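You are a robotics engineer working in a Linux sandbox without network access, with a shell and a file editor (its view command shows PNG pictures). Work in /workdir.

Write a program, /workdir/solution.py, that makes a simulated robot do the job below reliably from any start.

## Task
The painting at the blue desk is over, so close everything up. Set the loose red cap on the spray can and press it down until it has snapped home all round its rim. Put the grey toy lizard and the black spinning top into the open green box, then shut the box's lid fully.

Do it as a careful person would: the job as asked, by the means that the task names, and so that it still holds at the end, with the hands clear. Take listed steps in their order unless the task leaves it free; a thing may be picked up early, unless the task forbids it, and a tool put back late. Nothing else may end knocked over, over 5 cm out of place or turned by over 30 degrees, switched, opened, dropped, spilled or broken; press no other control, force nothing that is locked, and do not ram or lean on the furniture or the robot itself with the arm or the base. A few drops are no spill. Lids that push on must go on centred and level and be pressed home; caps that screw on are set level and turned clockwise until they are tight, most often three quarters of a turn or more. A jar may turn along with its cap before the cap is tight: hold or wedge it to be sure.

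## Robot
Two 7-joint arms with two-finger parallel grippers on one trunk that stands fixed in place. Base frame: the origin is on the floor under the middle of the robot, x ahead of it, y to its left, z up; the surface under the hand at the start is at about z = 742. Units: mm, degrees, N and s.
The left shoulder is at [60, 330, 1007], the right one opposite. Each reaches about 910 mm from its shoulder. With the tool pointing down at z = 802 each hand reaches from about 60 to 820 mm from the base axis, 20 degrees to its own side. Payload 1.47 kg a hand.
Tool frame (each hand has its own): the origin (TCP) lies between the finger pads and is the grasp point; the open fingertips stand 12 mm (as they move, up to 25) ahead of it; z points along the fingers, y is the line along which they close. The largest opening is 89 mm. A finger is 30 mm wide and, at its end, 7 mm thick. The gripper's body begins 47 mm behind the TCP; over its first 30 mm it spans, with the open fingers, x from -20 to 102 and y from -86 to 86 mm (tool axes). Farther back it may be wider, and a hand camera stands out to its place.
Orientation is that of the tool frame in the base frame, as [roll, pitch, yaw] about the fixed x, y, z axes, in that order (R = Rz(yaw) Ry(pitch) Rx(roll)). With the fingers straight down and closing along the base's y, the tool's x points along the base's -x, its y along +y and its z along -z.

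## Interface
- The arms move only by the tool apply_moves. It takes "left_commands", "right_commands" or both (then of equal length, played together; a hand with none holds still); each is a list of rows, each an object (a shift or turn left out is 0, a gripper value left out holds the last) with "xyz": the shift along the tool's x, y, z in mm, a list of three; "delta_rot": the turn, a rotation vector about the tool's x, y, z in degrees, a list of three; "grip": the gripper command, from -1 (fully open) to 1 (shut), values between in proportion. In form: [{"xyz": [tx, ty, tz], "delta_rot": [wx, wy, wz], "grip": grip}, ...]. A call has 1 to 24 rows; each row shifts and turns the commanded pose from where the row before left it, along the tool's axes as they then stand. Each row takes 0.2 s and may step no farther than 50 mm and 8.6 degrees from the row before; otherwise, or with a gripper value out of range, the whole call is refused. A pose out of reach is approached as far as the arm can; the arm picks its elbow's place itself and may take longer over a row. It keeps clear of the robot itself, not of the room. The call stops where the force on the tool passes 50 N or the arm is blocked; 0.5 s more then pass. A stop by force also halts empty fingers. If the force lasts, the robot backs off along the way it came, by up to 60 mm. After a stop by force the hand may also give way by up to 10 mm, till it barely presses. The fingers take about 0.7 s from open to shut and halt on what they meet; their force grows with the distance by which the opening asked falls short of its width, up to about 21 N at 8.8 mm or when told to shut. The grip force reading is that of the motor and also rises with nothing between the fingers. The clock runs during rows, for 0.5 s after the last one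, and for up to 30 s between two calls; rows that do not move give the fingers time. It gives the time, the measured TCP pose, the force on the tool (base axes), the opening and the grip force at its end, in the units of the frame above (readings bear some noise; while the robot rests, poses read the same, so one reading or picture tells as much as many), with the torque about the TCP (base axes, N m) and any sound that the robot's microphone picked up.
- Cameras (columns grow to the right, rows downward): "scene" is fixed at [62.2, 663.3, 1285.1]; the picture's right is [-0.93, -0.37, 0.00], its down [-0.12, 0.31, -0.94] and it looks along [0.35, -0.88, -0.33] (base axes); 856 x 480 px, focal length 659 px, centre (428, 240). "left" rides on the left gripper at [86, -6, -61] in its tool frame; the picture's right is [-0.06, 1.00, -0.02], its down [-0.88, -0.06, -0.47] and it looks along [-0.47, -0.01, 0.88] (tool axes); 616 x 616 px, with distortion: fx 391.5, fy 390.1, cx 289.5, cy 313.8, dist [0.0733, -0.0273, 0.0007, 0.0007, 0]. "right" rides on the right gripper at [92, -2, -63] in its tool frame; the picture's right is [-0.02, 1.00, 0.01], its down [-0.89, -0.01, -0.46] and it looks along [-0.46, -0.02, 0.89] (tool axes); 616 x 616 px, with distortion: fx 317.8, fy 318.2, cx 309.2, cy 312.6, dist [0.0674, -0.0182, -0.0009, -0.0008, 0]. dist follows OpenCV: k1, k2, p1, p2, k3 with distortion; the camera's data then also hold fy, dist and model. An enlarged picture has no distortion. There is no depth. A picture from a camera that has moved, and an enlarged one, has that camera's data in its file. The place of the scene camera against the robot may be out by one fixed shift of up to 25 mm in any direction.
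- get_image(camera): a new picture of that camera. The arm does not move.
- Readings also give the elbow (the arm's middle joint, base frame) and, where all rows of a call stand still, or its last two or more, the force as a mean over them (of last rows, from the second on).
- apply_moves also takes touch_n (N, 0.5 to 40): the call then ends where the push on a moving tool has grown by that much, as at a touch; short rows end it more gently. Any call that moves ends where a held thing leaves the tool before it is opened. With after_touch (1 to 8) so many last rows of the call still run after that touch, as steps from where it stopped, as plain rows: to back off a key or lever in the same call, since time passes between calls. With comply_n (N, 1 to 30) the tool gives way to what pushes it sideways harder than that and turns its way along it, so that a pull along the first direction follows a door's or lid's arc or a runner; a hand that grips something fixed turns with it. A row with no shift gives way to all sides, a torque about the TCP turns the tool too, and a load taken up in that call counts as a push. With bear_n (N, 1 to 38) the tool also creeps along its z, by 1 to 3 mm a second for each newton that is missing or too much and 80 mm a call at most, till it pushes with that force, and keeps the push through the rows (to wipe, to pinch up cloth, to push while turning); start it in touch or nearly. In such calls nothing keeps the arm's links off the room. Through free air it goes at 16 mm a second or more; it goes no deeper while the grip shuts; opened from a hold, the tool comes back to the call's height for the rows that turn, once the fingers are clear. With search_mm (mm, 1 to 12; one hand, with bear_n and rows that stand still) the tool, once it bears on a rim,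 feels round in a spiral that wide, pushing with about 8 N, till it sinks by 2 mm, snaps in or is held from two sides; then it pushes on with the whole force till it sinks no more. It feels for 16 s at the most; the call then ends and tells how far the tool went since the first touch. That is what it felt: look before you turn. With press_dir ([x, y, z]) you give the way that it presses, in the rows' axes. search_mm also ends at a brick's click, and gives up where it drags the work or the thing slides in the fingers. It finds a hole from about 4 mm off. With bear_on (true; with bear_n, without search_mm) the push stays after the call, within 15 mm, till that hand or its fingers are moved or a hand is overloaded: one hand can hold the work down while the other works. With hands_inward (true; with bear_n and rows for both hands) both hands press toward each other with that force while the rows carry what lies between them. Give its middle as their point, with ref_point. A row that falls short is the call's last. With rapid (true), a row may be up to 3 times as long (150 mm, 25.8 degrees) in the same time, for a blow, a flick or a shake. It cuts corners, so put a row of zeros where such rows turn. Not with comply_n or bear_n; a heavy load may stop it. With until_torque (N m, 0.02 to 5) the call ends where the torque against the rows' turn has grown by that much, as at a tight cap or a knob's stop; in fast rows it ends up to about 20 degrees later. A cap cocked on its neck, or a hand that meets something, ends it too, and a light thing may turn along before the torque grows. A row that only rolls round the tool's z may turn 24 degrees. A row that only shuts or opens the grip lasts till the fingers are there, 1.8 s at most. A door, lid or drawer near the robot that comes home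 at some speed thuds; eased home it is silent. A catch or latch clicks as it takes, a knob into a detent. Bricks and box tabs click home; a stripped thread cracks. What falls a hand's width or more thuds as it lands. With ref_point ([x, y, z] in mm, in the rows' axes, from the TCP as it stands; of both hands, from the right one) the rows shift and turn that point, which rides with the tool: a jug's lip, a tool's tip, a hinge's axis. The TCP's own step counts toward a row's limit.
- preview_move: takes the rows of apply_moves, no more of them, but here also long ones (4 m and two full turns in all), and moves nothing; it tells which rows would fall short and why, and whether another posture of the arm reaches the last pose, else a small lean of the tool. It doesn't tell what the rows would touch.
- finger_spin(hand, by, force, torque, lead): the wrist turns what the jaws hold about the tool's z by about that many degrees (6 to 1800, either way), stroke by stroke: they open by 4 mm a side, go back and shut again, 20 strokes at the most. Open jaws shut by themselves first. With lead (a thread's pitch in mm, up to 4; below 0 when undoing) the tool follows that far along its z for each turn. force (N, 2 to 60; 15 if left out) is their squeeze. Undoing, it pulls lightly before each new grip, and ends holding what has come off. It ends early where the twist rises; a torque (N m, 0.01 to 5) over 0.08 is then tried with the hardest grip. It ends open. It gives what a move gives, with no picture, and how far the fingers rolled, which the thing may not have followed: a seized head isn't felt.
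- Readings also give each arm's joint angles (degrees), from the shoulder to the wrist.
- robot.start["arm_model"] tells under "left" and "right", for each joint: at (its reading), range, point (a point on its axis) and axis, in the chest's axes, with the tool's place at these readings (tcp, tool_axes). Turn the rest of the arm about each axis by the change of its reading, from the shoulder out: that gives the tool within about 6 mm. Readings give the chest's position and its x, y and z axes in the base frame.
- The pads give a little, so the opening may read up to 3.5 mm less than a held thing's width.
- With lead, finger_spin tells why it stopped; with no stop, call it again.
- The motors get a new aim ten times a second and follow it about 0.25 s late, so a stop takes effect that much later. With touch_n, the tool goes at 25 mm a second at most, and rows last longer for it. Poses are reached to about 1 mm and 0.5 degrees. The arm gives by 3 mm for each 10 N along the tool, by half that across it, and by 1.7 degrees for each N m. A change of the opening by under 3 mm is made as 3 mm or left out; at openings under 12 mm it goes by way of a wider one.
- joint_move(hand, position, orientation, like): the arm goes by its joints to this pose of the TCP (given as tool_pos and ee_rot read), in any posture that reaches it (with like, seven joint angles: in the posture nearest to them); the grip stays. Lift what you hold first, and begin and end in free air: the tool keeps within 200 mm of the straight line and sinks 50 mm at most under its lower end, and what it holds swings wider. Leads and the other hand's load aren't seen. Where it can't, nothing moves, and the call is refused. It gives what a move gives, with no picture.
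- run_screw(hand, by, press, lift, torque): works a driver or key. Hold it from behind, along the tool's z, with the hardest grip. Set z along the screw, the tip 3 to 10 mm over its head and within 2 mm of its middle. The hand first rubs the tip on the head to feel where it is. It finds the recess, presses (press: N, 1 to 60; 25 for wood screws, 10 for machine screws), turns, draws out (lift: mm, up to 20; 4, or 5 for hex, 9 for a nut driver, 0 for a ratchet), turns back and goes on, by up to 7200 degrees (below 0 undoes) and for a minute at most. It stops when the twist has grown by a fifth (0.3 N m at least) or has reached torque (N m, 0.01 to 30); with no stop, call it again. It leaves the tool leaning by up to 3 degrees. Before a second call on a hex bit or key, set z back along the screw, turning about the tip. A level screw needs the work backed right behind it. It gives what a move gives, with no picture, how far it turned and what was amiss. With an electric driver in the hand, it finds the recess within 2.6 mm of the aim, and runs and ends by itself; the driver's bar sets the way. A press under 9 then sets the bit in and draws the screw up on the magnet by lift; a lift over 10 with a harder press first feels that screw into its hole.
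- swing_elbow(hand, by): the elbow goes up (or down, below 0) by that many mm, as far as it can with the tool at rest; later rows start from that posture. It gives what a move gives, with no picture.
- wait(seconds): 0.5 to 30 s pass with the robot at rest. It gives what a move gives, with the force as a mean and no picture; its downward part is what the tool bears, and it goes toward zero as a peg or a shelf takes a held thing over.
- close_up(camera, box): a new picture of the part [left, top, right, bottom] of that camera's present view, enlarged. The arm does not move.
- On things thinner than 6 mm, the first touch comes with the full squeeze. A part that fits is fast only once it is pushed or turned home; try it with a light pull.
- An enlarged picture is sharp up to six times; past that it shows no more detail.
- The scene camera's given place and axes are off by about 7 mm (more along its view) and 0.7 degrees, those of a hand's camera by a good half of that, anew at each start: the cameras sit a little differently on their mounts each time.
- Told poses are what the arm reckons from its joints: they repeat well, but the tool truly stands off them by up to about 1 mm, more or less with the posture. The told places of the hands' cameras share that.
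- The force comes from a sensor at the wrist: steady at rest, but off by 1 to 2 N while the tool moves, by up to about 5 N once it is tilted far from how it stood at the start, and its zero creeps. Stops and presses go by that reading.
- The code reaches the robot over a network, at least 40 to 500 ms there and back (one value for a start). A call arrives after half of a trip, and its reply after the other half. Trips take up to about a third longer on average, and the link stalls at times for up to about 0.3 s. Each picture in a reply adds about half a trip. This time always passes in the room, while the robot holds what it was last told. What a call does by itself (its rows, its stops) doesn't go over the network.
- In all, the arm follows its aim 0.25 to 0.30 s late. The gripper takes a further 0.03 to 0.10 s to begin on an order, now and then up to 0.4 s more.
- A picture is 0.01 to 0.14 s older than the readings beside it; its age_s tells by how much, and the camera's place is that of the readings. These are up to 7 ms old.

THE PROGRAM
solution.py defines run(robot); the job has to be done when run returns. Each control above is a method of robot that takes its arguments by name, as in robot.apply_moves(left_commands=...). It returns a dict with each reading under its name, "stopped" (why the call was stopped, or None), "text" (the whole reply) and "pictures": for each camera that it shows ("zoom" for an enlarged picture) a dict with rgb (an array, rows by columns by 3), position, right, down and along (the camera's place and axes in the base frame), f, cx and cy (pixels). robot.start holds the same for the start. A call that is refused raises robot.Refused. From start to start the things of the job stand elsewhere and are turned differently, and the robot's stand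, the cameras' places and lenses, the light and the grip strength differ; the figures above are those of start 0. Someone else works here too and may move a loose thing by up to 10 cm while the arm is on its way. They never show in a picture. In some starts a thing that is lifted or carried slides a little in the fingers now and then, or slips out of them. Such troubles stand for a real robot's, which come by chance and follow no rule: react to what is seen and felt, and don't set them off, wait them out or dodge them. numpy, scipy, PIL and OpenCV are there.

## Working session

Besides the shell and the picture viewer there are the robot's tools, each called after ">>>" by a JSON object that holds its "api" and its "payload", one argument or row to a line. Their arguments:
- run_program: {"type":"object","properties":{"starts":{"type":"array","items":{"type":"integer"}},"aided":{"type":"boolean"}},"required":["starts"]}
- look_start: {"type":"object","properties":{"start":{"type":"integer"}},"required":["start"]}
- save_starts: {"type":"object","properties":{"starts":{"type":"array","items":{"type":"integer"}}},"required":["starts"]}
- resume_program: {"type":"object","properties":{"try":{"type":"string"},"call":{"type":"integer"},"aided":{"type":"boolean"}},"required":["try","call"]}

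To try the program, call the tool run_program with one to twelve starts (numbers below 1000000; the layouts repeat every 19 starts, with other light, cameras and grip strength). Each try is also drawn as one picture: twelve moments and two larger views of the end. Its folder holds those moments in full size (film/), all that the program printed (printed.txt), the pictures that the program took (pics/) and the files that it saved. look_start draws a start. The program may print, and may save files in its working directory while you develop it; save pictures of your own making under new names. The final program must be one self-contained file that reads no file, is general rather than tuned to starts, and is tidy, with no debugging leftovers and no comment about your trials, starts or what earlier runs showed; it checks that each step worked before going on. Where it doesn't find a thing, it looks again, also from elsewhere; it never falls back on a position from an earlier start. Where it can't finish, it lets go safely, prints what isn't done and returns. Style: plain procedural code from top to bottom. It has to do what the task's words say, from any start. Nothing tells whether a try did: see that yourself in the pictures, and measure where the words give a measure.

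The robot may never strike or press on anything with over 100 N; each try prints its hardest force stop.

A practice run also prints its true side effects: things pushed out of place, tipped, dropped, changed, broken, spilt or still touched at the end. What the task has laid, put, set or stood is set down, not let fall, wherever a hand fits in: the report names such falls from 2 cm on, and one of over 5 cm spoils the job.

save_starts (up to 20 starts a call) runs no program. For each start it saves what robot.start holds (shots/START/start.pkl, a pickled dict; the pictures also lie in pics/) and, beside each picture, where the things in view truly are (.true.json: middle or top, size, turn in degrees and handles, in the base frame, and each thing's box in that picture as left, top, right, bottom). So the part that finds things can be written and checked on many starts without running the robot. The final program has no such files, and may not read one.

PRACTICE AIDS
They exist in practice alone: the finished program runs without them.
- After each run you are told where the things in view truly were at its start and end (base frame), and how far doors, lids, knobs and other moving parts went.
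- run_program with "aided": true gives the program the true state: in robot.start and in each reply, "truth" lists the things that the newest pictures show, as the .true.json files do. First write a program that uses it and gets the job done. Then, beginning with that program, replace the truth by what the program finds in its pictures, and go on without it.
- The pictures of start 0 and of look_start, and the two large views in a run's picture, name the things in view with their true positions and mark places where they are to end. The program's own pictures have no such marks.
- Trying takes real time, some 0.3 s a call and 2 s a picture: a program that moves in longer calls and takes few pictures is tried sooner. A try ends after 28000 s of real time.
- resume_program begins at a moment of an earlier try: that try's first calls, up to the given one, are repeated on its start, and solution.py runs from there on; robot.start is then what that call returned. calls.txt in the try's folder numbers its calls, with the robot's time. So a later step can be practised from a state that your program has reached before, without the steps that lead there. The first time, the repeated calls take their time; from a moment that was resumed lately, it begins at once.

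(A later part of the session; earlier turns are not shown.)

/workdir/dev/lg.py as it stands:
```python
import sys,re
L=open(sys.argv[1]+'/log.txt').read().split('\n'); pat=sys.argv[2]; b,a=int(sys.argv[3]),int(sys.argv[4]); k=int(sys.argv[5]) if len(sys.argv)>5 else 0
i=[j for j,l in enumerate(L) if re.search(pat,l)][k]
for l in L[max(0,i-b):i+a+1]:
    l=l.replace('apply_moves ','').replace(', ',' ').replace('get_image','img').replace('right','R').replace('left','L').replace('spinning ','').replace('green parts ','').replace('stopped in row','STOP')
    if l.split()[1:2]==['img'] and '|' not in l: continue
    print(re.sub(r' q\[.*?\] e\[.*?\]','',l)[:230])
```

>>> {"api": "run_program", "payload": {
  "starts": [40,41,45,46,47,48,49,50],
  "aided": true
}}

```text
start 40: the program ran to its end; ended at 477 s after 304 calls; force stops 0; side effects: none; picture: runs/030_start40/film.png
truly, at the start (base frame, mm): spray can middle [298.0, 222.0, 839.0], turned 134.0 degrees; toy lizard middle [653.0, -417.0, 757.0], turned -87.0 degrees; green parts box inside top [369.0, -122.0, 755.0], turned -98.0 degrees; spinning top middle [654.0, -272.0, 778.0], turned -153.0 degrees; green parts box lid middle [419.0, -129.0, 923.0], turned to 112.0 degrees (shut 0.0, open 112.0); filament spool middle [649.0, -92.0, 874.0], turned -2.0 degrees; spool feeder lid middle [642.0, 39.0, 944.0], turned to -0.0 degrees (shut 0.0, open 72.0); spool feeder dry button middle [492.0, -153.0, 786.0], slid to -0.0 (shut 0.0, open 3.0); green parts box middle [367.0, -122.0, 810.0], turned -98.0 degrees; lid middle [375.0, 170.0, 777.0], turned -59.0 degrees; gantry lead middle [481.0, 287.0, 832.0]; filament spool middle [654.0, 84.0, 874.0], turned -2.0 degrees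; filament spool middle [652.0, -4.0, 874.0], turned -2.0 degrees; filament spool middle [657.0, 172.0, 874.0], turned 177.0 degrees; toy lizard middle [570.0, -396.0, 757.0], turned -32.0 degrees; model tower middle [535.0, -468.0, 784.0], turned -110.0 degrees
truly, at the end (base frame, mm): spray can middle [298.0, 221.0, 839.0], turned 134.0 degrees; green parts box lid middle [370.0, -122.0, 854.0], turned to -0.0 degrees (shut 0.0, open 112.0); lid middle [298.0, 221.0, 921.0], turned -59.0 degrees; green parts box middle [367.0, -121.0, 810.0], turned -98.0 degrees; spool feeder dry button middle [492.0, -153.0, 786.0], slid to -0.0 (shut 0.0, open 3.0); gantry lead middle [481.0, 287.0, 832.0]; open printer preheat button middle [359.0, 311.0, 777.0], slid to -0.0 (shut 0.0, open 3.0); open printer stop button middle [360.0, 339.0, 777.0], slid to -0.0 (shut 0.0, open 3.0); open printer start button middle [360.0, 367.0, 777.0], slid to -0.0 (shut 0.0, open 3.0); open printer next file button middle [361.0, 395.0, 777.0], slid to -0.0 (shut 0.0, open 3.0); filament spool middle [649.0, -92.0, 874.0], turned -2.0 degrees; spool feeder lid middle [642.0, 39.0, 944.0], turned to -0.0 degrees (shut 0.0, open 72.0); open printer power switch middle [363.0, 467.0, 788.0], turned to 50.0 degrees (shut 0.0, open 50.0); filament spool middle [652.0, -4.0, 874.0], turned -2.0 degrees; open printer gantry middle [597.0, 518.0, 1000.0], slid to -0.0 (shut -112.0, open 100.0); filament tube middle [586.0, 533.0, 1177.0]
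truly, parts that move: green parts box lid turns from 0 (shut) to 112 (open) degrees: 112 at the start, -0 to 112 on the way, -0 at the end; spool feeder lid turns from 0 (shut) to 72 (open) degrees: -0 at the start, -0 to -0 on the way, -0 at the end; spool feeder dry button slides from 0 (shut) to 3 (open) mm: -0 at the start, -0 to -0 on the way, -0 at the end; open printer preheat button slides from 0 (shut) to 3 (open) mm: -0 at the start, -0 to -0 on the way, -0 at the end; open printer power switch turns from 0 (shut) to 50 (open) degrees: 50 at the start, 50 to 50 on the way, 50 at the end; open printer stop button slides from 0 (shut) to 3 (open) mm: -0 at the start, -0 to -0 on the way, -0 at the end; open printer start button slides from 0 (shut) to 3 (open) mm: -0 at the start, -0 to -0 on the way, -0 at the end; open printer next file button slides from 0 (shut) to 3 (open) mm: -0 at the start, -0 to -0 on the way, -0 at the end

start 41: the program ran to its end; ended at 494 s after 316 calls; force stops 0; side effects: none; picture: runs/030_start41/film.png
truly, at the start (base frame, mm): spray can middle [386.0, 51.0, 828.0], turned -16.0 degrees; toy lizard middle [690.0, -372.0, 746.0], turned -81.0 degrees; green parts box inside top [383.0, -106.0, 744.0], turned -94.0 degrees; spinning top middle [653.0, -213.0, 767.0], turned 104.0 degrees; green parts box lid middle [436.0, -110.0, 922.0], turned to 112.0 degrees (shut 0.0, open 112.0); spool feeder lid middle [643.0, 87.0, 933.0], turned to -0.0 degrees (shut 0.0, open 72.0); model tower middle [523.0, -432.0, 773.0], turned -80.0 degrees; spool feeder dry button middle [511.0, -117.0, 775.0], slid to -0.0 (shut 0.0, open 3.0); green parts box middle [380.0, -105.0, 802.0], turned -94.0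 degrees; filament spool middle [662.0, -43.0, 863.0], turned 3.0 degrees; toy lizard middle [609.0, -352.0, 746.0], turned -27.0 degrees; model tree middle [575.0, -473.0, 777.0], turned -40.0 degrees; nozzle tray middle [662.0, -244.0, 754.0], turned -75.0 degrees; brass nozzle middle [669.0, -269.0, 748.0], turned -65.0 degrees; black tray middle [553.0, -477.0, 766.0], turned -80.0 degrees; lid middle [416.0, 156.0, 766.0], turned -49.0 degrees
truly, at the end (base frame, mm): spray can middle [388.0, 51.0, 828.0], turned -18.0 degrees; green parts box inside top [383.0, -106.0, 744.0], turned -94.0 degrees; spinning top middle [384.0, -138.0, 767.0], turned 49.0 degrees; green parts box lid middle [383.0, -106.0, 849.0], turned to -0.0 degrees (shut 0.0, open 112.0); lid middle [388.0, 51.0, 911.0], turned -31.0 degrees; green parts box middle [381.0, -106.0, 802.0], turned -94.0 degrees; spool feeder dry button middle [511.0, -117.0, 775.0], slid to -0.0 (shut 0.0, open 3.0); gantry lead middle [462.0, 321.0, 820.0]; open printer preheat button middle [338.0, 334.0, 766.0], slid to -0.0 (shut 0.0, open 3.0); open printer stop button middle [337.0, 362.0, 766.0], slid to -0.0 (shut 0.0, open 3.0); open printer start button middle [335.0, 390.0, 766.0], slid to -0.0 (shut 0.0, open 3.0); filament spool middle [662.0, -43.0, 863.0], turned 3.0 degrees; spool feeder lid middle [643.0, 87.0, 933.0], turned to -0.0 degrees (shut 0.0, open 72.0); open printer gantry middle [558.0, 561.0, 989.0], slid to -0.0 (shut -112.0, open 100.0); filament spool middle [657.0, 45.0, 863.0], turned 3.0 degrees; filament spool middle [647.0, 220.0, 863.0], turned -178.0 degrees
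truly, parts that move: green parts box lid turns from 0 (shut) to 112 (open) degrees: 112 at the start, -0 to 112 on the way, -0 at the end; spool feeder lid turns from 0 (shut) to 72 (open) degrees: -0 at the start, -0 to -0 on the way, -0 at the end; spool feeder dry button slides from 0 (shut) to 3 (open) mm: -0 at the start, -0 to -0 on the way, -0 at the end; open printer preheat button slides from 0 (shut) to 3 (open) mm: -0 at the start, -0 to -0 on the way, -0 at the end; open printer stop button slides from 0 (shut) to 3 (open) mm: -0 at the start, -0 to -0 on the way, -0 at the end; open printer start button slides from 0 (shut) to 3 (open) mm: -0 at the start, -0 to -0 on the way, -0 at the end; open printer gantry slides from -112 (shut) to 100 (open) mm: -0 at the start, -0 to -0 on the way, -0 at the end; open printer power switch turns from 0 (shut) to 50 (open) degrees: 50 at the start, 50 to 50 on the way, 50 at the end

start 45: the program ran to its end; ended at 474 s after 311 calls; force stops 0; side effects: none; picture: runs/030_start45/film.png
truly, at the start (base frame, mm): spray can middle [330.0, 59.0, 833.0], turned -126.0 degrees; toy lizard middle [673.0, -389.0, 744.0], turned -82.0 degrees; green parts box inside top [375.0, -120.0, 742.0], turned -86.0 degrees; spinning top middle [670.0, -246.0, 765.0], turned 36.0 degrees; green parts box lid middle [425.0, -117.0, 914.0], turned to 112.0 degrees (shut 0.0, open 112.0); model tower middle [558.0, -459.0, 772.0], turned -88.0 degrees; spool feeder lid middle [638.0, 55.0, 931.0], turned to -0.0 degrees (shut 0.0, open 72.0); spool feeder dry button middle [502.0, -147.0, 774.0], slid to -0.0 (shut 0.0, open 3.0); toy lizard middle [595.0, -384.0, 744.0], turned -28.0 degrees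; green parts box middle [372.0, -120.0, 798.0], turned -86.0 degrees; lid middle [402.0, 131.0, 766.0], turned -147.0 degrees; model tree middle [602.0, -507.0, 776.0], turned -48.0 degrees; model tower middle [564.0, -558.0, 772.0], turned -8.0 degrees; black tray middle [581.0, -508.0, 763.0], turned -88.0 degrees; filament spool middle [654.0, -76.0, 862.0], turned 2.0 degrees; nozzle tray middle [672.0, -276.0, 753.0], turned -82.0 degrees
truly, at the end (base frame, mm): spray can middle [330.0, 57.0, 833.0], turned -124.0 degrees; green parts box inside top [375.0, -120.0, 743.0], turned -86.0 degrees; green parts box lid middle [375.0, -120.0, 843.0], turned to -0.0 degrees (shut 0.0, open 112.0); lid middle [330.0, 57.0, 921.0], turned -145.0 degrees; green parts box middle [373.0, -120.0, 798.0], turned -86.0 degrees; spool feeder dry button middle [502.0, -147.0, 774.0], slid to -0.0 (shut 0.0, open 3.0); gantry lead middle [462.0, 292.0, 819.0]; open printer preheat button middle [338.0, 307.0, 765.0], slid to -0.0 (shut 0.0, open 3.0); open printer stop button middle [337.0, 335.0, 765.0], slid to -0.0 (shut 0.0, open 3.0); open printer start button middle [336.0, 363.0, 765.0], slid to -0.0 (shut 0.0, open 3.0); open printer next file button middle [335.0, 391.0, 765.0], slid to -0.0 (shut 0.0, open 3.0); filament spool middle [654.0, -76.0, 862.0], turned 2.0 degrees; spool feeder lid middle [638.0, 55.0, 931.0], turned to -0.0 degrees (shut 0.0, open 72.0); open printer gantry middle [562.0, 530.0, 987.0], slid to -0.0 (shut -112.0, open 100.0); filament tube middle [550.0, 544.0, 1164.0]; open printer power switch middle [332.0, 463.0, 775.0], turned to 50.0 degrees (shut 0.0, open 50.0)
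truly, parts that move: green parts box lid turns from 0 (shut) to 112 (open) degrees: 112 at the start, -0 to 112 on the way, -0 at the end; spool feeder lid turns from 0 (shut) to 72 (open) degrees: -0 at the start, -0 to -0 on the way, -0 at the end; spool feeder dry button slides from 0 (shut) to 3 (open) mm: -0 at the start, -0 to -0 on the way, -0 at the end; open printer preheat button slides from 0 (shut) to 3 (open) mm: -0 at the start, -0 to -0 on the way, -0 at the end; open printer stop button slides from 0 (shut) to 3 (open) mm: -0 at the start, -0 to -0 on the way, -0 at the end; open printer start button slides from 0 (shut) to 3 (open) mm: -0 at the start, -0 to -0 on the way, -0 at the end; open printer next file button slides from 0 (shut) to 3 (open) mm: -0 at the start, -0 to -0 on the way, -0 at the end; open printer gantry slides from -112 (shut) to 100 (open) mm: -0 at the start, -0 to -0 on the way, -0 at the end

start 46: the program ran to its end; ended at 500 s after 312 calls; force stops 0; side effects: none; picture: runs/030_start46/film.png
truly, at the start (base frame, mm): spray can middle [303.0, 176.0, 835.0], turned -156.0 degrees; toy lizard middle [676.0, -391.0, 749.0], turned -78.0 degrees; green parts box inside top [376.0, -120.0, 747.0], turned -98.0 degrees; spinning top middle [625.0, -255.0, 770.0], turned -106.0 degrees; green parts box lid middle [417.0, -126.0, 915.0], turned to 103.1 degrees (shut 0.0, open 112.0); green parts box middle [374.0, -120.0, 802.0], turned -98.0 degrees; spool feeder lid middle [637.0, 57.0, 936.0], turned to -0.0 degrees (shut 0.0, open 72.0); lid middle [389.0, 127.0, 770.0], turned -132.0 degrees; gantry lead middle [469.0, 288.0, 823.0]; filament spool middle [650.0, 14.0, 866.0], turned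 2.0 degrees; filament spool middle [647.0, 102.0, 866.0], turned 2.0 degrees; filament spool middle [653.0, -74.0, 866.0], turned 2.0 degrees; filament spool middle [643.0, 190.0, 866.0], turned -179.0 degrees
truly, at the end (base frame, mm): spray can middle [304.0, 176.0, 835.0], turned -157.0 degrees; green parts box inside top [376.0, -120.0, 747.0], turned -98.0 degrees; green parts box lid middle [376.0, -120.0, 846.0], turned to -0.0 degrees (shut 0.0, open 112.0); lid middle [304.0, 176.0, 920.0], turned -132.0 degrees; green parts box middle [374.0, -120.0, 802.0], turned -98.0 degrees; spool feeder dry button middle [500.0, -145.0, 778.0], slid to -0.0 (shut 0.0, open 3.0); gantry lead middle [469.0, 288.0, 823.0]; open printer preheat button middle [337.0, 310.0, 769.0], slid to -0.0 (shut 0.0, open 3.0); open printer stop button middle [336.0, 338.0, 769.0], slid to -0.0 (shut 0.0, open 3.0); open printer start button middle [335.0, 366.0, 769.0], slid to -0.0 (shut 0.0, open 3.0); open printer next file button middle [334.0, 394.0, 769.0], slid to -0.0 (shut 0.0, open 3.0); filament spool middle [653.0, -74.0, 866.0], turned 2.0 degrees; spool feeder lid middle [637.0, 57.0, 936.0], turned to -0.0 degrees (shut 0.0, open 72.0); open printer gantry middle [561.0, 532.0, 992.0], slid to -0.0 (shut -112.0, open 100.0); open printer power switch middle [331.0, 466.0, 780.0], turned to 50.0 degrees (shut 0.0, open 50.0); filament tube middle [550.0, 546.0, 1169.0]
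truly, parts that move: green parts box lid turns from 0 (shut) to 112 (open) degrees: 103.1 at the start, -0 to 103.1 on the way, -0 at the end; spool feeder lid turns from 0 (shut) to 72 (open) degrees: -0 at the start, -0 to -0 on the way, -0 at the end; open printer preheat button slides from 0 (shut) to 3 (open) mm: -0 at the start, -0 to -0 on the way, -0 at the end; open printer stop button slides from 0 (shut) to 3 (open) mm: -0 at the start, -0 to -0 on the way, -0 at the end; open printer start button slides from 0 (shut) to 3 (open) mm: -0 at the start, -0 to -0 on the way, -0 at the end; open printer next file button slides from 0 (shut) to 3 (open) mm: -0 at the start, -0 to -0 on the way, -0 at the end; open printer gantry slides from -112 (shut) to 100 (open) mm: -0 at the start, -0 to -0 on the way, -0 at the end; open printer power switch turns from 0 (shut) to 50 (open) degrees: 50 at the start, 50 to 50 on the way, 50 at the end

start 47: the program ran to its end; ended at 473 s after 313 calls; force stops 0; side effects: none; picture: runs/030_start47/film.png
truly, at the start (base frame, mm): spray can middle [339.0, 30.0, 829.0], turned 138.0 degrees; toy lizard middle [673.0, -386.0, 750.0], turned -81.0 degrees; green parts box inside top [364.0, -114.0, 749.0], turned -90.0 degrees; spinning top middle [665.0, -260.0, 771.0], turned -109.0 degrees; green parts box lid middle [409.0, -113.0, 927.0], turned to 103.1 degrees (shut 0.0, open 112.0); spool feeder lid middle [632.0, 59.0, 937.0], turned to -0.0 degrees (shut 0.0, open 72.0); green parts box middle [362.0, -114.0, 807.0], turned -90.0 degrees; spool feeder dry button middle [501.0, -146.0, 780.0], slid to -0.0 (shut 0.0, open 3.0); filament spool middle [641.0, 105.0, 868.0],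 turned 4.0 degrees; gantry lead middle [454.0, 289.0, 825.0]; lid middle [420.0, 137.0, 769.0], turned -93.0 degrees; filament spool middle [635.0, 193.0, 868.0], turned -177.0 degrees; filament spool middle [646.0, 17.0, 868.0], turned 4.0 degrees
truly, at the end (base frame, mm): spray can middle [341.0, 29.0, 829.0], turned 138.0 degrees; green parts box inside top [366.0, -113.0, 749.0], turned -90.0 degrees; green parts box lid middle [366.0, -113.0, 853.0], turned to -0.0 degrees (shut 0.0, open 112.0); lid middle [341.0, 29.0, 907.0], turned -92.0 degrees; green parts box middle [363.0, -113.0, 807.0], turned -90.0 degrees; gantry lead middle [454.0, 289.0, 825.0]; spool feeder dry button middle [501.0, -146.0, 780.0], slid to -0.0 (shut 0.0, open 3.0); open printer preheat button middle [325.0, 303.0, 771.0], slid to -0.0 (shut 0.0, open 3.0); open printer stop button middle [323.0, 331.0, 771.0], slid to -0.0 (shut 0.0, open 3.0); open printer start button middle [321.0, 359.0, 771.0], slid to -0.0 (shut 0.0, open 3.0); open printer next file button middle [319.0, 387.0, 771.0], slid to -0.0 (shut 0.0, open 3.0); open printer gantry middle [543.0, 532.0, 993.0], slid to -0.0 (shut -112.0, open 100.0); filament tube middle [530.0, 546.0, 1170.0]; spool feeder lid middle [632.0, 59.0, 937.0], turned to -0.0 degrees (shut 0.0, open 72.0); filament spool middle [652.0, -71.0, 868.0], turned 4.0 degrees; filament spool middle [646.0, 17.0, 868.0], turned 4.0 degrees
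truly, parts that move: green parts box lid turns from 0 (shut) to 112 (open) degrees: 103.1 at the start, -0 to 103.1 on the way, -0 at the end; spool feeder lid turns from 0 (shut) to 72 (open) degrees: -0 at the start, -0 to -0 on the way, -0 at the end; spool feeder dry button slides from 0 (shut) to 3 (open) mm: -0 at the start, -0 to -0 on the way, -0 at the end; open printer preheat button slides from 0 (shut) to 3 (open) mm: -0 at the start, -0 to -0 on the way, -0 at the end; open printer stop button slides from 0 (shut) to 3 (open) mm: -0 at the start, -0 to -0 on the way, -0 at the end; open printer start button slides from 0 (shut) to 3 (open) mm: -0 at the start, -0 to -0 on the way, -0 at the end; open printer next file button slides from 0 (shut) to 3 (open) mm: -0 at the start, -0 to -0 on the way, -0 at the end; open printer gantry slides from -112 (shut) to 100 (open) mm: -0 at the start, -0 to -0 on the way, -0 at the end

start 48: the program ran to its end; ended at 570 s after 372 calls; force stops 0; side effects: none; picture: runs/030_start48/film.png
truly, at the start (base frame, mm): spray can middle [305.0, 105.0, 834.0], turned -165.0 degrees; toy lizard middle [669.0, -357.0, 756.0], turned -76.0 degrees; green parts box inside top [364.0, -88.0, 755.0], turned -80.0 degrees; spinning top middle [631.0, -231.0, 777.0], turned -75.0 degrees; green parts box lid middle [414.0, -79.0, 934.0], turned to 109.0 degrees (shut 0.0, open 112.0); spool feeder lid middle [621.0, 94.0, 943.0], turned to -0.0 degrees (shut 0.0, open 72.0); filament spool middle [629.0, 139.0, 874.0], turned 4.0 degrees; filament spool middle [635.0, 52.0, 874.0], turned 4.0 degrees; filament spool middle [622.0, 227.0, 874.0], turned -177.0 degrees; lid middle [345.0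, 201.0, 775.0], turned -105.0 degrees; green parts box middle [362.0, -88.0, 813.0], turned -80.0 degrees; gantry lead middle [436.0, 325.0, 831.0]; spool feeder dry button middle [491.0, -112.0, 786.0], slid to -0.0 (shut 0.0, open 3.0); filament spool middle [641.0, -36.0, 874.0], turned 4.0 degrees
truly, at the end (base frame, mm): spray can middle [306.0, 104.0, 834.0], turned -165.0 degrees; toy lizard middle [342.0, -67.0, 760.0], turned -136.0 degrees; green parts box inside top [366.0, -88.0, 755.0], turned -80.0 degrees; green parts box lid middle [366.0, -88.0, 860.0], turned to -0.0 degrees (shut 0.0, open 112.0); lid middle [306.0, 104.0, 912.0], turned -105.0 degrees; green parts box middle [364.0, -88.0, 813.0], turned -80.0 degrees; gantry lead middle [436.0, 325.0, 831.0]; spool feeder dry button middle [491.0, -112.0, 786.0], slid to -0.0 (shut 0.0, open 3.0); open printer preheat button middle [312.0, 336.0, 777.0], slid to -0.0 (shut 0.0, open 3.0); open printer stop button middle [310.0, 364.0, 777.0], slid to -0.0 (shut 0.0, open 3.0); open printer start button middle [308.0, 392.0, 777.0], slid to -0.0 (shut 0.0, open 3.0); open printer next file button middle [306.0, 420.0, 777.0], slid to -0.0 (shut 0.0, open 3.0); filament spool middle [641.0, -36.0, 874.0], turned 4.0 degrees; spool feeder lid middle [621.0, 94.0, 943.0], turned to -0.0 degrees (shut 0.0, open 72.0); open printer gantry middle [528.0, 566.0, 999.0], slid to -0.0 (shut -112.0, open 100.0); filament tube middle [516.0, 580.0, 1176.0]
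truly, parts that move: green parts box lid turns from 0 (shut) to 112 (open) degrees: 109 at the start, -0 to 109 on the way, -0 at the end; spool feeder lid turns from 0 (shut) to 72 (open) degrees: -0 at the start, -0 to -0 on the way, -0 at the end; spool feeder dry button slides from 0 (shut) to 3 (open) mm: -0 at the start, -0 to -0 on the way, -0 at the end; open printer power switch turns from 0 (shut) to 50 (open) degrees: 50 at the start, 50 to 50 on the way, 50 at the end; open printer preheat button slides from 0 (shut) to 3 (open) mm: -0 at the start, -0 to -0 on the way, -0 at the end; open printer stop button slides from 0 (shut) to 3 (open) mm: -0 at the start, -0 to -0 on the way, -0 at the end; open printer start button slides from 0 (shut) to 3 (open) mm: -0 at the start, -0 to -0 on the way, -0 at the end; open printer next file button slides from 0 (shut) to 3 (open) mm: -0 at the start, -0 to -0 on the way, -0 at the end

start 49: the program ran to its end; ended at 936 s after 510 calls; force stops 0; side effects: none; picture: runs/030_start49/film.png
truly, at the start (base frame, mm): spray can middle [466.0, -6.0, 825.0], turned -98.0 degrees; toy lizard middle [635.0, -457.0, 748.0], turned -85.0 degrees; green parts box inside top [368.0, -140.0, 746.0], turned -81.0 degrees; spinning top middle [651.0, -319.0, 769.0], turned -177.0 degrees; green parts box lid middle [420.0, -132.0, 926.0], turned to 112.0 degrees (shut 0.0, open 112.0); spool feeder lid middle [662.0, -18.0, 935.0], turned to -0.0 degrees (shut 0.0, open 72.0); lid middle [446.0, 84.0, 766.0], turned -145.0 degrees; green parts box middle [365.0, -140.0, 805.0], turned -81.0 degrees; gantry lead middle [523.0, 243.0, 822.0]; filament spool middle [678.0, 26.0, 865.0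], turned -6.0 degrees; filament spool middle [668.0, -62.0, 865.0], turned -6.0 degrees; filament spool middle [688.0, 113.0, 865.0], turned 173.0 degrees; filament spool middle [658.0, -149.0, 865.0], turned -6.0 degrees; spool feeder dry button middle [496.0, -196.0, 777.0], slid to -0.0 (shut 0.0, open 3.0); open printer preheat button middle [403.0, 277.0, 768.0], slid to -0.0 (shut 0.0, open 3.0); spool feeder middle [660.0, -26.0, 806.0], turned -96.0 degrees
truly, at the end (base frame, mm): spray can middle [468.0, -8.0, 825.0], turned -97.0 degrees; green parts box inside top [368.0, -140.0, 746.0], turned -81.0 degrees; green parts box lid middle [368.0, -140.0, 852.0], turned to -0.0 degrees (shut 0.0, open 112.0); lid middle [468.0, -8.0, 902.0], turned -105.0 degrees; green parts box middle [365.0, -140.0, 805.0], turned -81.0 degrees; spool feeder dry button middle [497.0, -196.0, 777.0], slid to -0.0 (shut 0.0, open 3.0); open printer stop button middle [406.0, 305.0, 768.0], slid to -0.0 (shut 0.0, open 3.0); open printer preheat button middle [403.0, 277.0, 768.0], slid to -0.0 (shut 0.0, open 3.0); gantry lead middle [523.0, 243.0, 822.0]; filament spool middle [658.0, -149.0, 865.0], turned -6.0 degrees; spool feeder lid middle [662.0, -18.0, 935.0], turned to -0.0 degrees (shut 0.0, open 72.0); filament spool middle [668.0, -62.0, 865.0], turned -6.0 degrees; spool feeder middle [660.0, -26.0, 806.0], turned -96.0 degrees; filament spool middle [678.0, 26.0, 865.0], turned -6.0 degrees; build plate middle [599.0, 498.0, 821.0], turned -96.0 degrees; open printer bed middle [611.0, 496.0, 815.0], slid to -0.0 (shut -70.0, open 100.0)
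truly, parts that move: green parts box lid turns from 0 (shut) to 112 (open) degrees: 112 at the start, -0 to 112 on the way, -0 at the end; spool feeder lid turns from 0 (shut) to 72 (open) degrees: -0 at the start, -0 to -0 on the way, -0 at the end; spool feeder dry button slides from 0 (shut) to 3 (open) mm: -0 at the start, -0 to -0 on the way, -0 at the end; open printer preheat button slides from 0 (shut) to 3 (open) mm: -0 at the start, -0 to -0 on the way, -0 at the end; open printer stop button slides from 0 (shut) to 3 (open) mm: -0 at the start, -0 to -0 on the way, -0 at the end; open printer bed slides from -70 (shut) to 100 (open) mm: -0 at the start, -0 to -0 on the way, -0 at the end; open printer power switch turns from 0 (shut) to 50 (open) degrees: 50 at the start, 50 to 50 on the way, 50 at the end; open printer gantry slides from -112 (shut) to 100 (open) mm: -0 at the start, -0 to -0 on the way, -0 at the end

start 50: the program ran to its end; ended at 551 s after 311 calls; force stops 0; side effects: none; picture: runs/030_start50/film.png
truly, at the start (base frame, mm): spray can middle [423.0, 91.0, 838.0], turned 114.0 degrees; toy lizard middle [727.0, -393.0, 749.0], turned -66.0 degrees; green parts box inside top [437.0, -90.0, 747.0], turned -84.0 degrees; spinning top middle [700.0, -243.0, 770.0], turned -47.0 degrees; green parts box lid middle [486.0, -85.0, 914.0], turned to 112.0 degrees (shut 0.0, open 112.0); lid middle [474.0, 212.0, 771.0], turned -84.0 degrees; spool feeder lid middle [707.0, 67.0, 936.0], turned to -0.0 degrees (shut 0.0, open 72.0); green parts box middle [434.0, -90.0, 802.0], turned -84.0 degrees; gantry lead middle [537.0, 309.0, 824.0]; filament spool middle [717.0, 112.0, 867.0], turned 1.0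 degrees; filament spool middle [718.0, 24.0, 867.0], turned 1.0 degrees; open printer preheat button middle [413.0, 328.0, 770.0], slid to -0.0 (shut 0.0, open 3.0); spool feeder dry button middle [564.0, -130.0, 779.0], slid to -0.0 (shut 0.0, open 3.0); filament spool middle [716.0, 200.0, 867.0], turned 180.0 degrees; open printer stop button middle [413.0, 356.0, 770.0], slid to -0.0 (shut 0.0, open 3.0); filament spool middle [719.0, -64.0, 867.0], turned 1.0 degrees
truly, at the end (base frame, mm): spray can middle [425.0, 90.0, 838.0], turned 113.0 degrees; green parts box inside top [438.0, -90.0, 748.0], turned -84.0 degrees; green parts box lid middle [438.0, -90.0, 845.0], turned to -0.0 degrees (shut 0.0, open 112.0); lid middle [425.0, 90.0, 925.0], turned -84.0 degrees; green parts box middle [436.0, -90.0, 802.0], turned -84.0 degrees; spool feeder dry button middle [564.0, -130.0, 779.0], slid to -0.0 (shut 0.0, open 3.0); open printer preheat button middle [413.0, 328.0, 770.0], slid to -0.0 (shut 0.0, open 3.0); open printer stop button middle [413.0, 356.0, 770.0], slid to -0.0 (shut 0.0, open 3.0); gantry lead middle [537.0, 309.0, 824.0]; filament spool middle [719.0, -64.0, 867.0], turned 1.0 degrees; spool feeder lid middle [707.0, 67.0, 936.0], turned to -0.0 degrees (shut 0.0, open 72.0); open printer start button middle [413.0, 384.0, 770.0], slid to -0.0 (shut 0.0, open 3.0); open printer next file button middle [413.0, 412.0, 770.0], slid to -0.0 (shut 0.0, open 3.0); filament spool middle [718.0, 24.0, 867.0], turned 1.0 degrees; open printer power switch middle [412.0, 484.0, 780.0], turned to 50.0 degrees (shut 0.0, open 50.0); spool feeder middle [705.0, 59.0, 808.0], turned -89.0 degrees
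truly, parts that move: green parts box lid turns from 0 (shut) to 112 (open) degrees: 112 at the start, -0 to 112 on the way, -0 at the end; spool feeder lid turns from 0 (shut) to 72 (open) degrees: -0 at the start, -0 to -0 on the way, -0 at the end; open printer preheat button slides from 0 (shut) to 3 (open) mm: -0 at the start, -0 to -0 on the way, -0 at the end; spool feeder dry button slides from 0 (shut) to 3 (open) mm: -0 at the start, -0 to -0 on the way, -0 at the end; open printer stop button slides from 0 (shut) to 3 (open) mm: -0 at the start, -0 to -0 on the way, -0 at the end; open printer start button slides from 0 (shut) to 3 (open) mm: -0 at the start, -0 to -0 on the way, -0 at the end; open printer next file button slides from 0 (shut) to 3 (open) mm: -0 at the start, -0 to -0 on the way, -0 at the end; open printer gantry slides from -112 (shut) to 100 (open) mm: -0 at the start, -0 to -0 on the way, -0 at the end
```

```bash
cd /workdir/dev && python sm.py 030
```

```text
030_start40 Fcap100 Fcan80 G(375,167 y108 l10 w64) cap97 cap96 cap96 L G(299,220 y107 l10 w64) can38 held(0.1 -0.1 -1.2 0.4 0.8 91) f9.9 p-2.1snap cap95 h8.8 cap95 Fbox88 Fbox81 box76 c0 Fliz87 G(650,-415 y92 l0 w22) liz81! liz65 f5.5 liz50 box72 box74 c6 Fbox81 box76 c6 Ftop77 G(654,-270 y75 l10 w50) top90! top75 top45 box73 f8.3 box76 c29 Fbox84 f20.7 p-4.5click box76 <<Done: th>>
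030_start41 Fcap100 Fcan83 G(415,155 y28 l0 w64) cap100 cap100 cap100 L G(385,50 y48 l0 w64) can49 held(0.4 0.1 -1.1 -0.7 0.4 98) f10.8 p-5.2snap cap95 h9.7 cap93 Fbox88 Fbox87 box87 c0 Fliz87 G(687,-371 y98 l0 w22) liz81 liz78 f4.4 liz58 box70 box88 c7 Fbox86 box90 c7 Ftop76 G(653,-212 y75 l10 w50) top79! top76 top44 box64 f4.6 box86 c28 Fbox87 f16.0 p-4.4click box87 <<Done: th>>
030_start45 Fcap100 Fcan86 G(401,130 y4 l0 w69) cap100 cap97 cap98 L G(329,59 y3 l0 w69) can44 held(0.7 -0.1 -1.1 -0.2 0.4 98) f9.5 p-5.0snap cap90 h8.6 cap88 Fbox87 Fbox88 box82 c0 Fliz89 G(670,-389 y98 l0 w22) liz84 liz65 f4.4 liz56 box76 box80 c8 Fbox87 box81 c7 Ftop82 G(671,-246 y45 l10 w50) top79! top90 top56 box76 f6.7 box82 c30 Fbox87 f20.2 p-4.5click box85 <<Done: th>>
030_start46 Fcap100 Fcan82 G(388,127 y12 l0 w67) cap100 cap97 cap98 L G(303,176 y12 l0 w67) can48 held(0.6 -0.2 -0.4 0 0.8 98) f10.2 p-2.0snap cap90 h9.0 cap95 Fbox87 Fbox85 box82 c0 Fliz88 G(673,-391 y102 l0 w22) liz90 liz69 f6.2 liz70! box81 box80 c9 Fbox76 box77 c9 Ftop86 G(623,-255 y75 l10 w50) top90! top77 top61 box74 f7.3 box82 c32 Fbox82 f21.1 p-4.5click box81 <<Done: th>>
030_start47 Fcap100 Fcan89 G(414,137 y12 l20 w61) cap100 cap100 cap100 L G(334,30 y12 l20 w61) can59 held(1 0.2 -1.6 0.6 -0.4 100) f12.7 p-3.9snap cap93 h9.8 cap93 Fbox88 Fbox72 box80 c0 Fliz85 G(672,-383 y100 l0 w22) liz75 liz67! f6.1 liz62 box76 box82 c8 Fbox70 box80 c8 Ftop82 G(665,-257 y75 l10 w50) top90! top81 top78! box74 f5.8 box82 c29 Fbox72 f16.6 p-4.7click box83 <<Done: th>>
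030_start48 Fcap97 Fcan76 G(346,201 y108 l0 w61) cap93 cap93 cap81 L G(306,104 y108 l0 w61) can40 held(0.2 0.4 -1.4 -0.3 0.1 85) f9.6 p-1.5snap cap95 h8.7 cap95 Fbox91 Fbox93 box77 c0 Fliz80 G(669,-356 y104 l0 w22) liz72 liz60 f6.2 liz52 <<SLIP>>
   Fbox90 box77 c0 Fliz88(t179) G(557,-282 y74 l0 w40) liz83! liz57 liz55 box47 <<SLIP>>
   Fbox67 box78 c10 Fbox91 box78 c10 Ftop82 G(631,-229 y75 l10 w50) top76! top79 top50 box65 f5.7 box77 c31 Fbox91 f16.8 p-6.1click box82 <<Done: th>>
030_start49 Fcap100 Fcan84 G(441,85 y-20 l30 w60) cap100 cap100 cap96 L <<SLIP>>
   Fcap100 Fcan90 G(456,87 y-20 l20 w60) cap100 cap96 cap94 L(-2,0/-2,0) G(463,-6 y10 l19 w60) can61 held(0.2 0 -0.6 -0 0 96) f12.7 p-3.6snap cap97 h9.8 cap97 Fbox78 Fbox78 box84 c0 Fliz87 G(633,-454 y94 l0 w22) liz90! liz73 f5.9 liz56 box76 box82 c5 Fbox83 box85 c6 Ftop79 G(650,-318 y75 l10 w50) top81! top68 top46 <<SLIP>>
   Fbox86 box85 c6 Ftop68(t178) G(414,-312 y75 l10 w22) top70 top70 top62 box82 f18.1 box85 c21 Fbox85 f16.3 p-4.6click box80 <<Done: th>>
030_start50 Fcap100 Fcan88 G(472,211 y28 l10 w68) cap100 cap98 cap93 L G(422,90 y28 l10 w68) can46! held(-0.1 0.2 -0.7 -0.2 0.2 94) f10.8 p-1.7snap cap97 h9.6 cap95 Fbox89 Fbox92 box82 c0 Fliz84 G(725,-392 y114 l0 w22) liz82 liz72! f6.0 liz61 box75 box81 c8 Fbox92 box80 c8 Ftop77 G(700,-242 y135 l10 w50) top86 top83 top71 box74 f7.4 box82 c33 Fbox90 f21.4 p-4.2click box81 <<Done: th>>
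```

View /workdir/runs/030_start49/film.png

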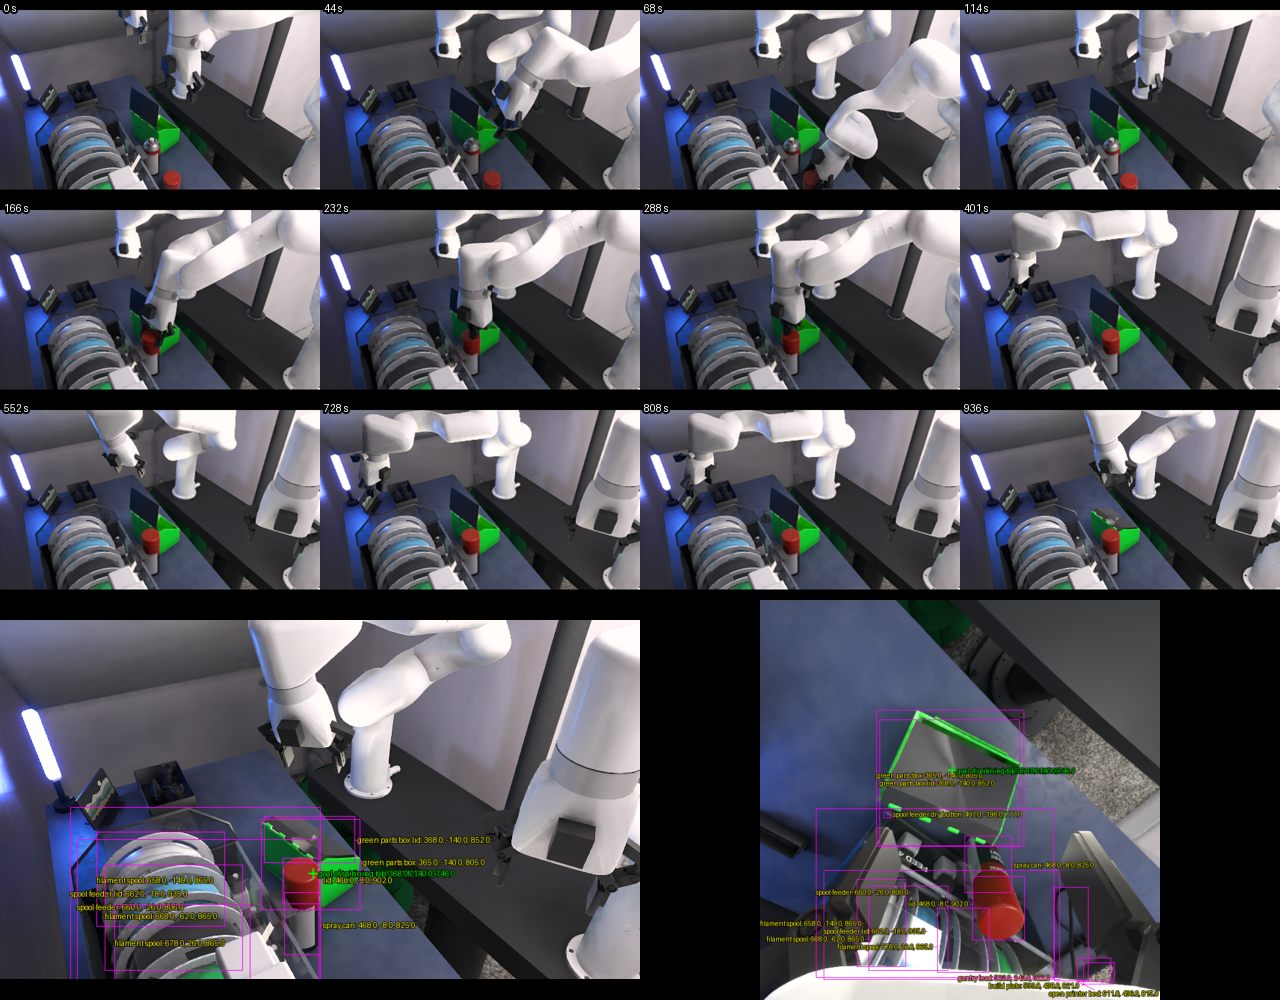

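```bash
cd /workdir/dev && cat drops.py; python drops.py 02 | cut -c1-170 | tail -40
```

```text
import sys,glob,re
for d in sorted(glob.glob('/workdir/runs/'+sys.argv[1]+'*')):
    L=open(d+'/log.txt').read().split('\n')
    for i,l in enumerate(L):
        if l.startswith('##') and ('has slipped' in l or 'lost its hold' in l):
            pos=re.search(r'\[(.*?)\]',L[i-1]); st={}
            for m in L[i-1:i+22]:
                for n,v in re.findall(r'\| ([a-z ]+): ([^|]*)',m): st[n]=v.strip()
            print(d.split('/')[-1],'F' if 'forced' in L[i-1] else 'S',pos and pos.group(1),st)
021_start20 F 383.4, -40.1, 961.9 {'lid': '427 -31 773 t90 y6', 'green parts box': '430 -201 800 t0 y-82', 'nozzle tray': '707 -405 756 t0 y-90'}
021_start22 F 416.2, 155.8, 930.3 {'lid': '381 159 766 t0 y-49'}
021_start22 F 385.4, 51.1, 971.0 {'lid': '386 80 912 t44 y-34'}
022_start23 F 438.2, -40.3, 971.0 {}
022_start24 F 445.1, 113.7, 981.1 {'lid': '388 0 769 t180 y-5'}
022_start27 F 320.5, 165.5, 981.1 {'lid': '439 14 770 t180 y-126'}
022_start31 F 468.1, 194.0, 986.0 {'lid': '501 188 771 t0 y-87'}
022_start31 F 445.7, 117.6, 985.7 {'lid': '496 143 771 t0 y-70'}
023_start24 F 477.5, 129.4, 961.2 {'lid': '514 206 769 t0 y-15'}
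023_start24 S 330.1, -400.2, 955.1 {'lid': '449 48 969 t46 y-169'}
023_start25 F 418.0, 163.4, 977.8 {'lid': '416 175 778 t0 y-117'}
023_start25 F 391.5, 144.0, 997.6 {'lid': '422 178 778 t0 y-119'}
023_start26 F 400.0, 130.5, 984.7 {}
023_start27 F 373.5, 137.1, 981.0 {'lid': '408 197 777 t90 y97'}
023_start28 F 383.8, 91.0, 965.0 {'lid': '266 165 776 t90 y24'}
023_start29 F 305.8, 105.7, 969.8 {}
024_start26 F 389.3, 119.1, 982.0 {'lid': '300 194 774 t90 y-41'}
024_start27 F 354.6, 146.0, 980.0 {'lid': '452 3 770 t180 y-121'}
024_start28 F 383.7, 91.4, 965.8 {'lid': '459 -57 775 t90 y-156', 'green parts box': '362 -114 807 t0 y-89', 'green parts box lid': '408 -113 927 n102.7'}
024_start30 F 463.9, -4.5, 962.4 {'lid': '455 12 901 t30 y-156'}
024_start30 F 468.4, -8.7, 957.1 {'lid': '466 -6 904 t0 y-157'}
024_start32 F 394.2, 126.3, 980.0 {'lid': '466 210 764 t0 y-84'}
024_start32 F 462.8, 214.0, 960.5 {'lid': '445 267 772 t90 y49'}
024_start33 F 423.8, 210.2, 966.1 {'lid': '472 179 771 t0 y-50'}
024_start33 F 372.0, 217.7, 965.7 {'lid': '393 207 907 t35 y-59'}
025_start31 F 698.4, -351.6, 842.9 {'grey': '720 -398 749 t0 y-63'}
025_start31 F 415.0, -183.8, 883.6 {'grey': '450 -262 749 t0 y53'}
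025_start31 F 438.8, -269.0, 882.9 {'spinning top': '455 -282 766 t0 y-77'}
025_start31 F 410.1, -99.2, 910.5 {'spinning top': '245 -113 18 t71 y-127'}
025_start36 S 427.4, -288.2, 820.9 {'grey': '451 -300 755 t0 y-125'}
025_start36 S 374.4, -288.0, 820.4 {'grey': '371 -301 755 t0 y-161'}
025_start36 F 384.3, -296.1, 831.1 {'grey': '370 -301 755 t0 y-162'}
025_start36 F 324.9, -269.2, 888.5 {'grey': '332 -255 755 t0 y-106'}
025_start36 S 319.9, -90.7, 886.8 {}
025_start36 F 340.6, -277.2, 878.9 {'spinning top': '369 -289 772 t0 y174'}
025_start36 F 367.8, -287.5, 893.0 {'spinning top': '368 -290 772 t0 y173'}Traceback (most recent call last):
  File "/workdir/dev/drops.py", line 3, in <module>
    L=open(d+'/log.txt').read().split('\n')
      ~~~~^^^^^^^^^^^^^^
FileNotFoundError: [Errno 2] No such file or directory: '/workdir/runs/026_start31/log.txt'
```

```bash
cd /workdir/dev && sed -i "s#^    L=open(d+'/log.txt')#    if not glob.glob(d+'/log.txt'): continue\n    L=open(d+'/log.txt')#" drops.py && python drops.py 0 | grep " S " | cut -c1-150; grep -c . ../runs/0*/log.txt | wc -l
```

```text
023_start24 S 330.1, -400.2, 955.1 {'lid': '449 48 969 t46 y-169'}
025_start36 S 427.4, -288.2, 820.9 {'grey': '451 -300 755 t0 y-125'}
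025_start36 S 374.4, -288.0, 820.4 {'grey': '371 -301 755 t0 y-161'}
025_start36 S 319.9, -90.7, 886.8 {}
028_start39 S 463.8, -390.1, 797.1 {'grey': '520 -388 748 t0 y-39'}
028_start42 S 354.9, -157.0, 883.9 {}
029_start42 S 388.2, 81.1, 911.7 {'lid': '401 10 779 t172 y-176'}
029_start42 S 402.8, -357.9, 842.0 {'spinning top': '460 -360 773 t0 y117'}
030_start48 S 597.9, -283.1, 851.2 {'grey': '554 -285 756 t180 y-106', 'black': '593 -349 756 t0 y-24', 'spinning top': '631 -231 777 t0 y-74'}
030_start48 S 334.2, -84.1, 888.2 {}
030_start49 S 441.9, 86.3, 841.8 {'lid': '460 87 766 t0 y-136', 'nozzle tray': '647 -343 756 t0 y-98'}
030_start49 S 443.0, -331.3, 834.9 {'spinning top': '499 -334 765 t0 y162'}
030_start49 S 404.5, -329.3, 835.5 {'spinning top': '481 -256 765 t180 y128'}
030_start49 S 389.8, -330.0, 834.1 {}
69
```

```bash
cd /workdir/dev && for k in 0 1 2 3; do python lg.py ../runs/030_start49 "has slipped" 3 1 $k; echo; done; python lg.py ../runs/029_start42 "has slipped" 5 2 0; grep -m1 -o "stopped.\{0,400\}" ../runs/030_start49/printed.txt
```

```text
35 L t70.7 [441.7 86.0 782.2] [179.6 30.1 159.5] w60.1 F[-0.1 0.0 0.5]  
##   lift [0. 0.] [0. 0.]
36 L t72.9 [441.9 86.3 841.8] [179.6 30.1 159.5] w49.7 F[0.0 0.2 0.2] STOP 4 (L hand): the held t  | lid: 460 87 766 t0 y-136
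## cap_the_can: what was held has slipped from the fingers
37 L t75.7 [441.5 86.2 1034.2] [179.7 30.1 159.6] w49.1 F[0.0 0.1 0.6]  

##   conf pick_up top [-1.8 -0.2  1.2] 46
316 R t533.9 [650.7 -318.8 796.3] [179.9 9.8 -105.2] w49.7 F[-0.2 -0.4 -0.1]   | top: 650 -319 769 t0 y-177
317 R t537.4 [443.0 -331.3 834.9] [-179.7 10.1 -129.2] w38.5 F[-0.3 -0.3 -0.3] STOP 15 (R hand): the held  | top: 499 -334 765 t0 y162
## stow: what was held has slipped from the fingers
318 R t540.0 [442.3 -332.0 1006.6] [-179.7 10.1 -129.2] w38.5 F[0.1 -1.0 -0.1]  

##   conf pick_up top [ 0.1 -1.4  1.1] 55
368 R t645.4 [498.8 -332.2 794.0] [179.9 9.9 -104.9] w49.7 F[0.3 -0.5 0.3]   | top: 498 -334 765 t0 y162
369 R t648.0 [404.5 -329.3 835.5] [-179.6 10.0 -122.9] w38.5 F[0.1 -0.7 -0.1] STOP 10 (R hand): the held  | top: 481 -256 768 t175 y129
## stow: what was held has slipped from the fingers
370 R t650.5 [403.7 -329.4 1008.5] [-179.6 9.9 -122.7] w38.5 F[0.1 -0.6 -0.3]   | top: 481 -256 765 t180 y128

##   conf pick_up top [-0.5 -2.7 -0.1] 53
420 R t755.8 [479.9 -257.3 798.1] [179.9 9.7 -105.4] w23.7 F[0.3 -0.4 -0.4]   | top: 480 -256 765 t180 y128
421 R t759.1 [389.8 -330.0 834.1] [179.9 10.0 -136.8] w9.6 F[0.3 -0.5 -0.8] STOP 14 (R hand): the held 
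## stow: what was held has slipped from the fingers
422 R t761.7 [388.6 -330.5 1007.4] [179.9 10.0 -136.7] w9.6 F[-0.1 -0.2 -0.4]  

34 L t65.0 [388.7 81.1 790.3] [-179.5 9.8 -167.7] w62.0 F[-0.1 0.1 0.4]  
##   lift [0. 0.] [0. 0.]
35 L t66.8 [388.7 80.2 850.6] [-179.5 9.8 -167.7] w62.0 F[-0.1 -0.1 0.1]   | lid: 391 80 835 t0 y-124
##   grasp [435.7 -43.2 919.5   7.4  -6.4  52.3] 62.1
36 L t68.2 [388.2 81.1 911.7] [-179.7 9.6 -167.7] w49.1 F[-0.1 0.0 0.0] STOP 4 (L hand): the held t  | lid: 401 10 779 t172 y-176
## cap_the_can: what was held has slipped from the fingers
37 L t70.4 [388.5 81.5 1040.4] [-179.7 9.7 -167.7] w49.1 F[-0.2 0.0 0.1]  
38 L t71.5 [352.4 67.3 1075.0] [-179.9 0.1 -169.0] w48.8 F[-0.7 0.2 0.0]  
```

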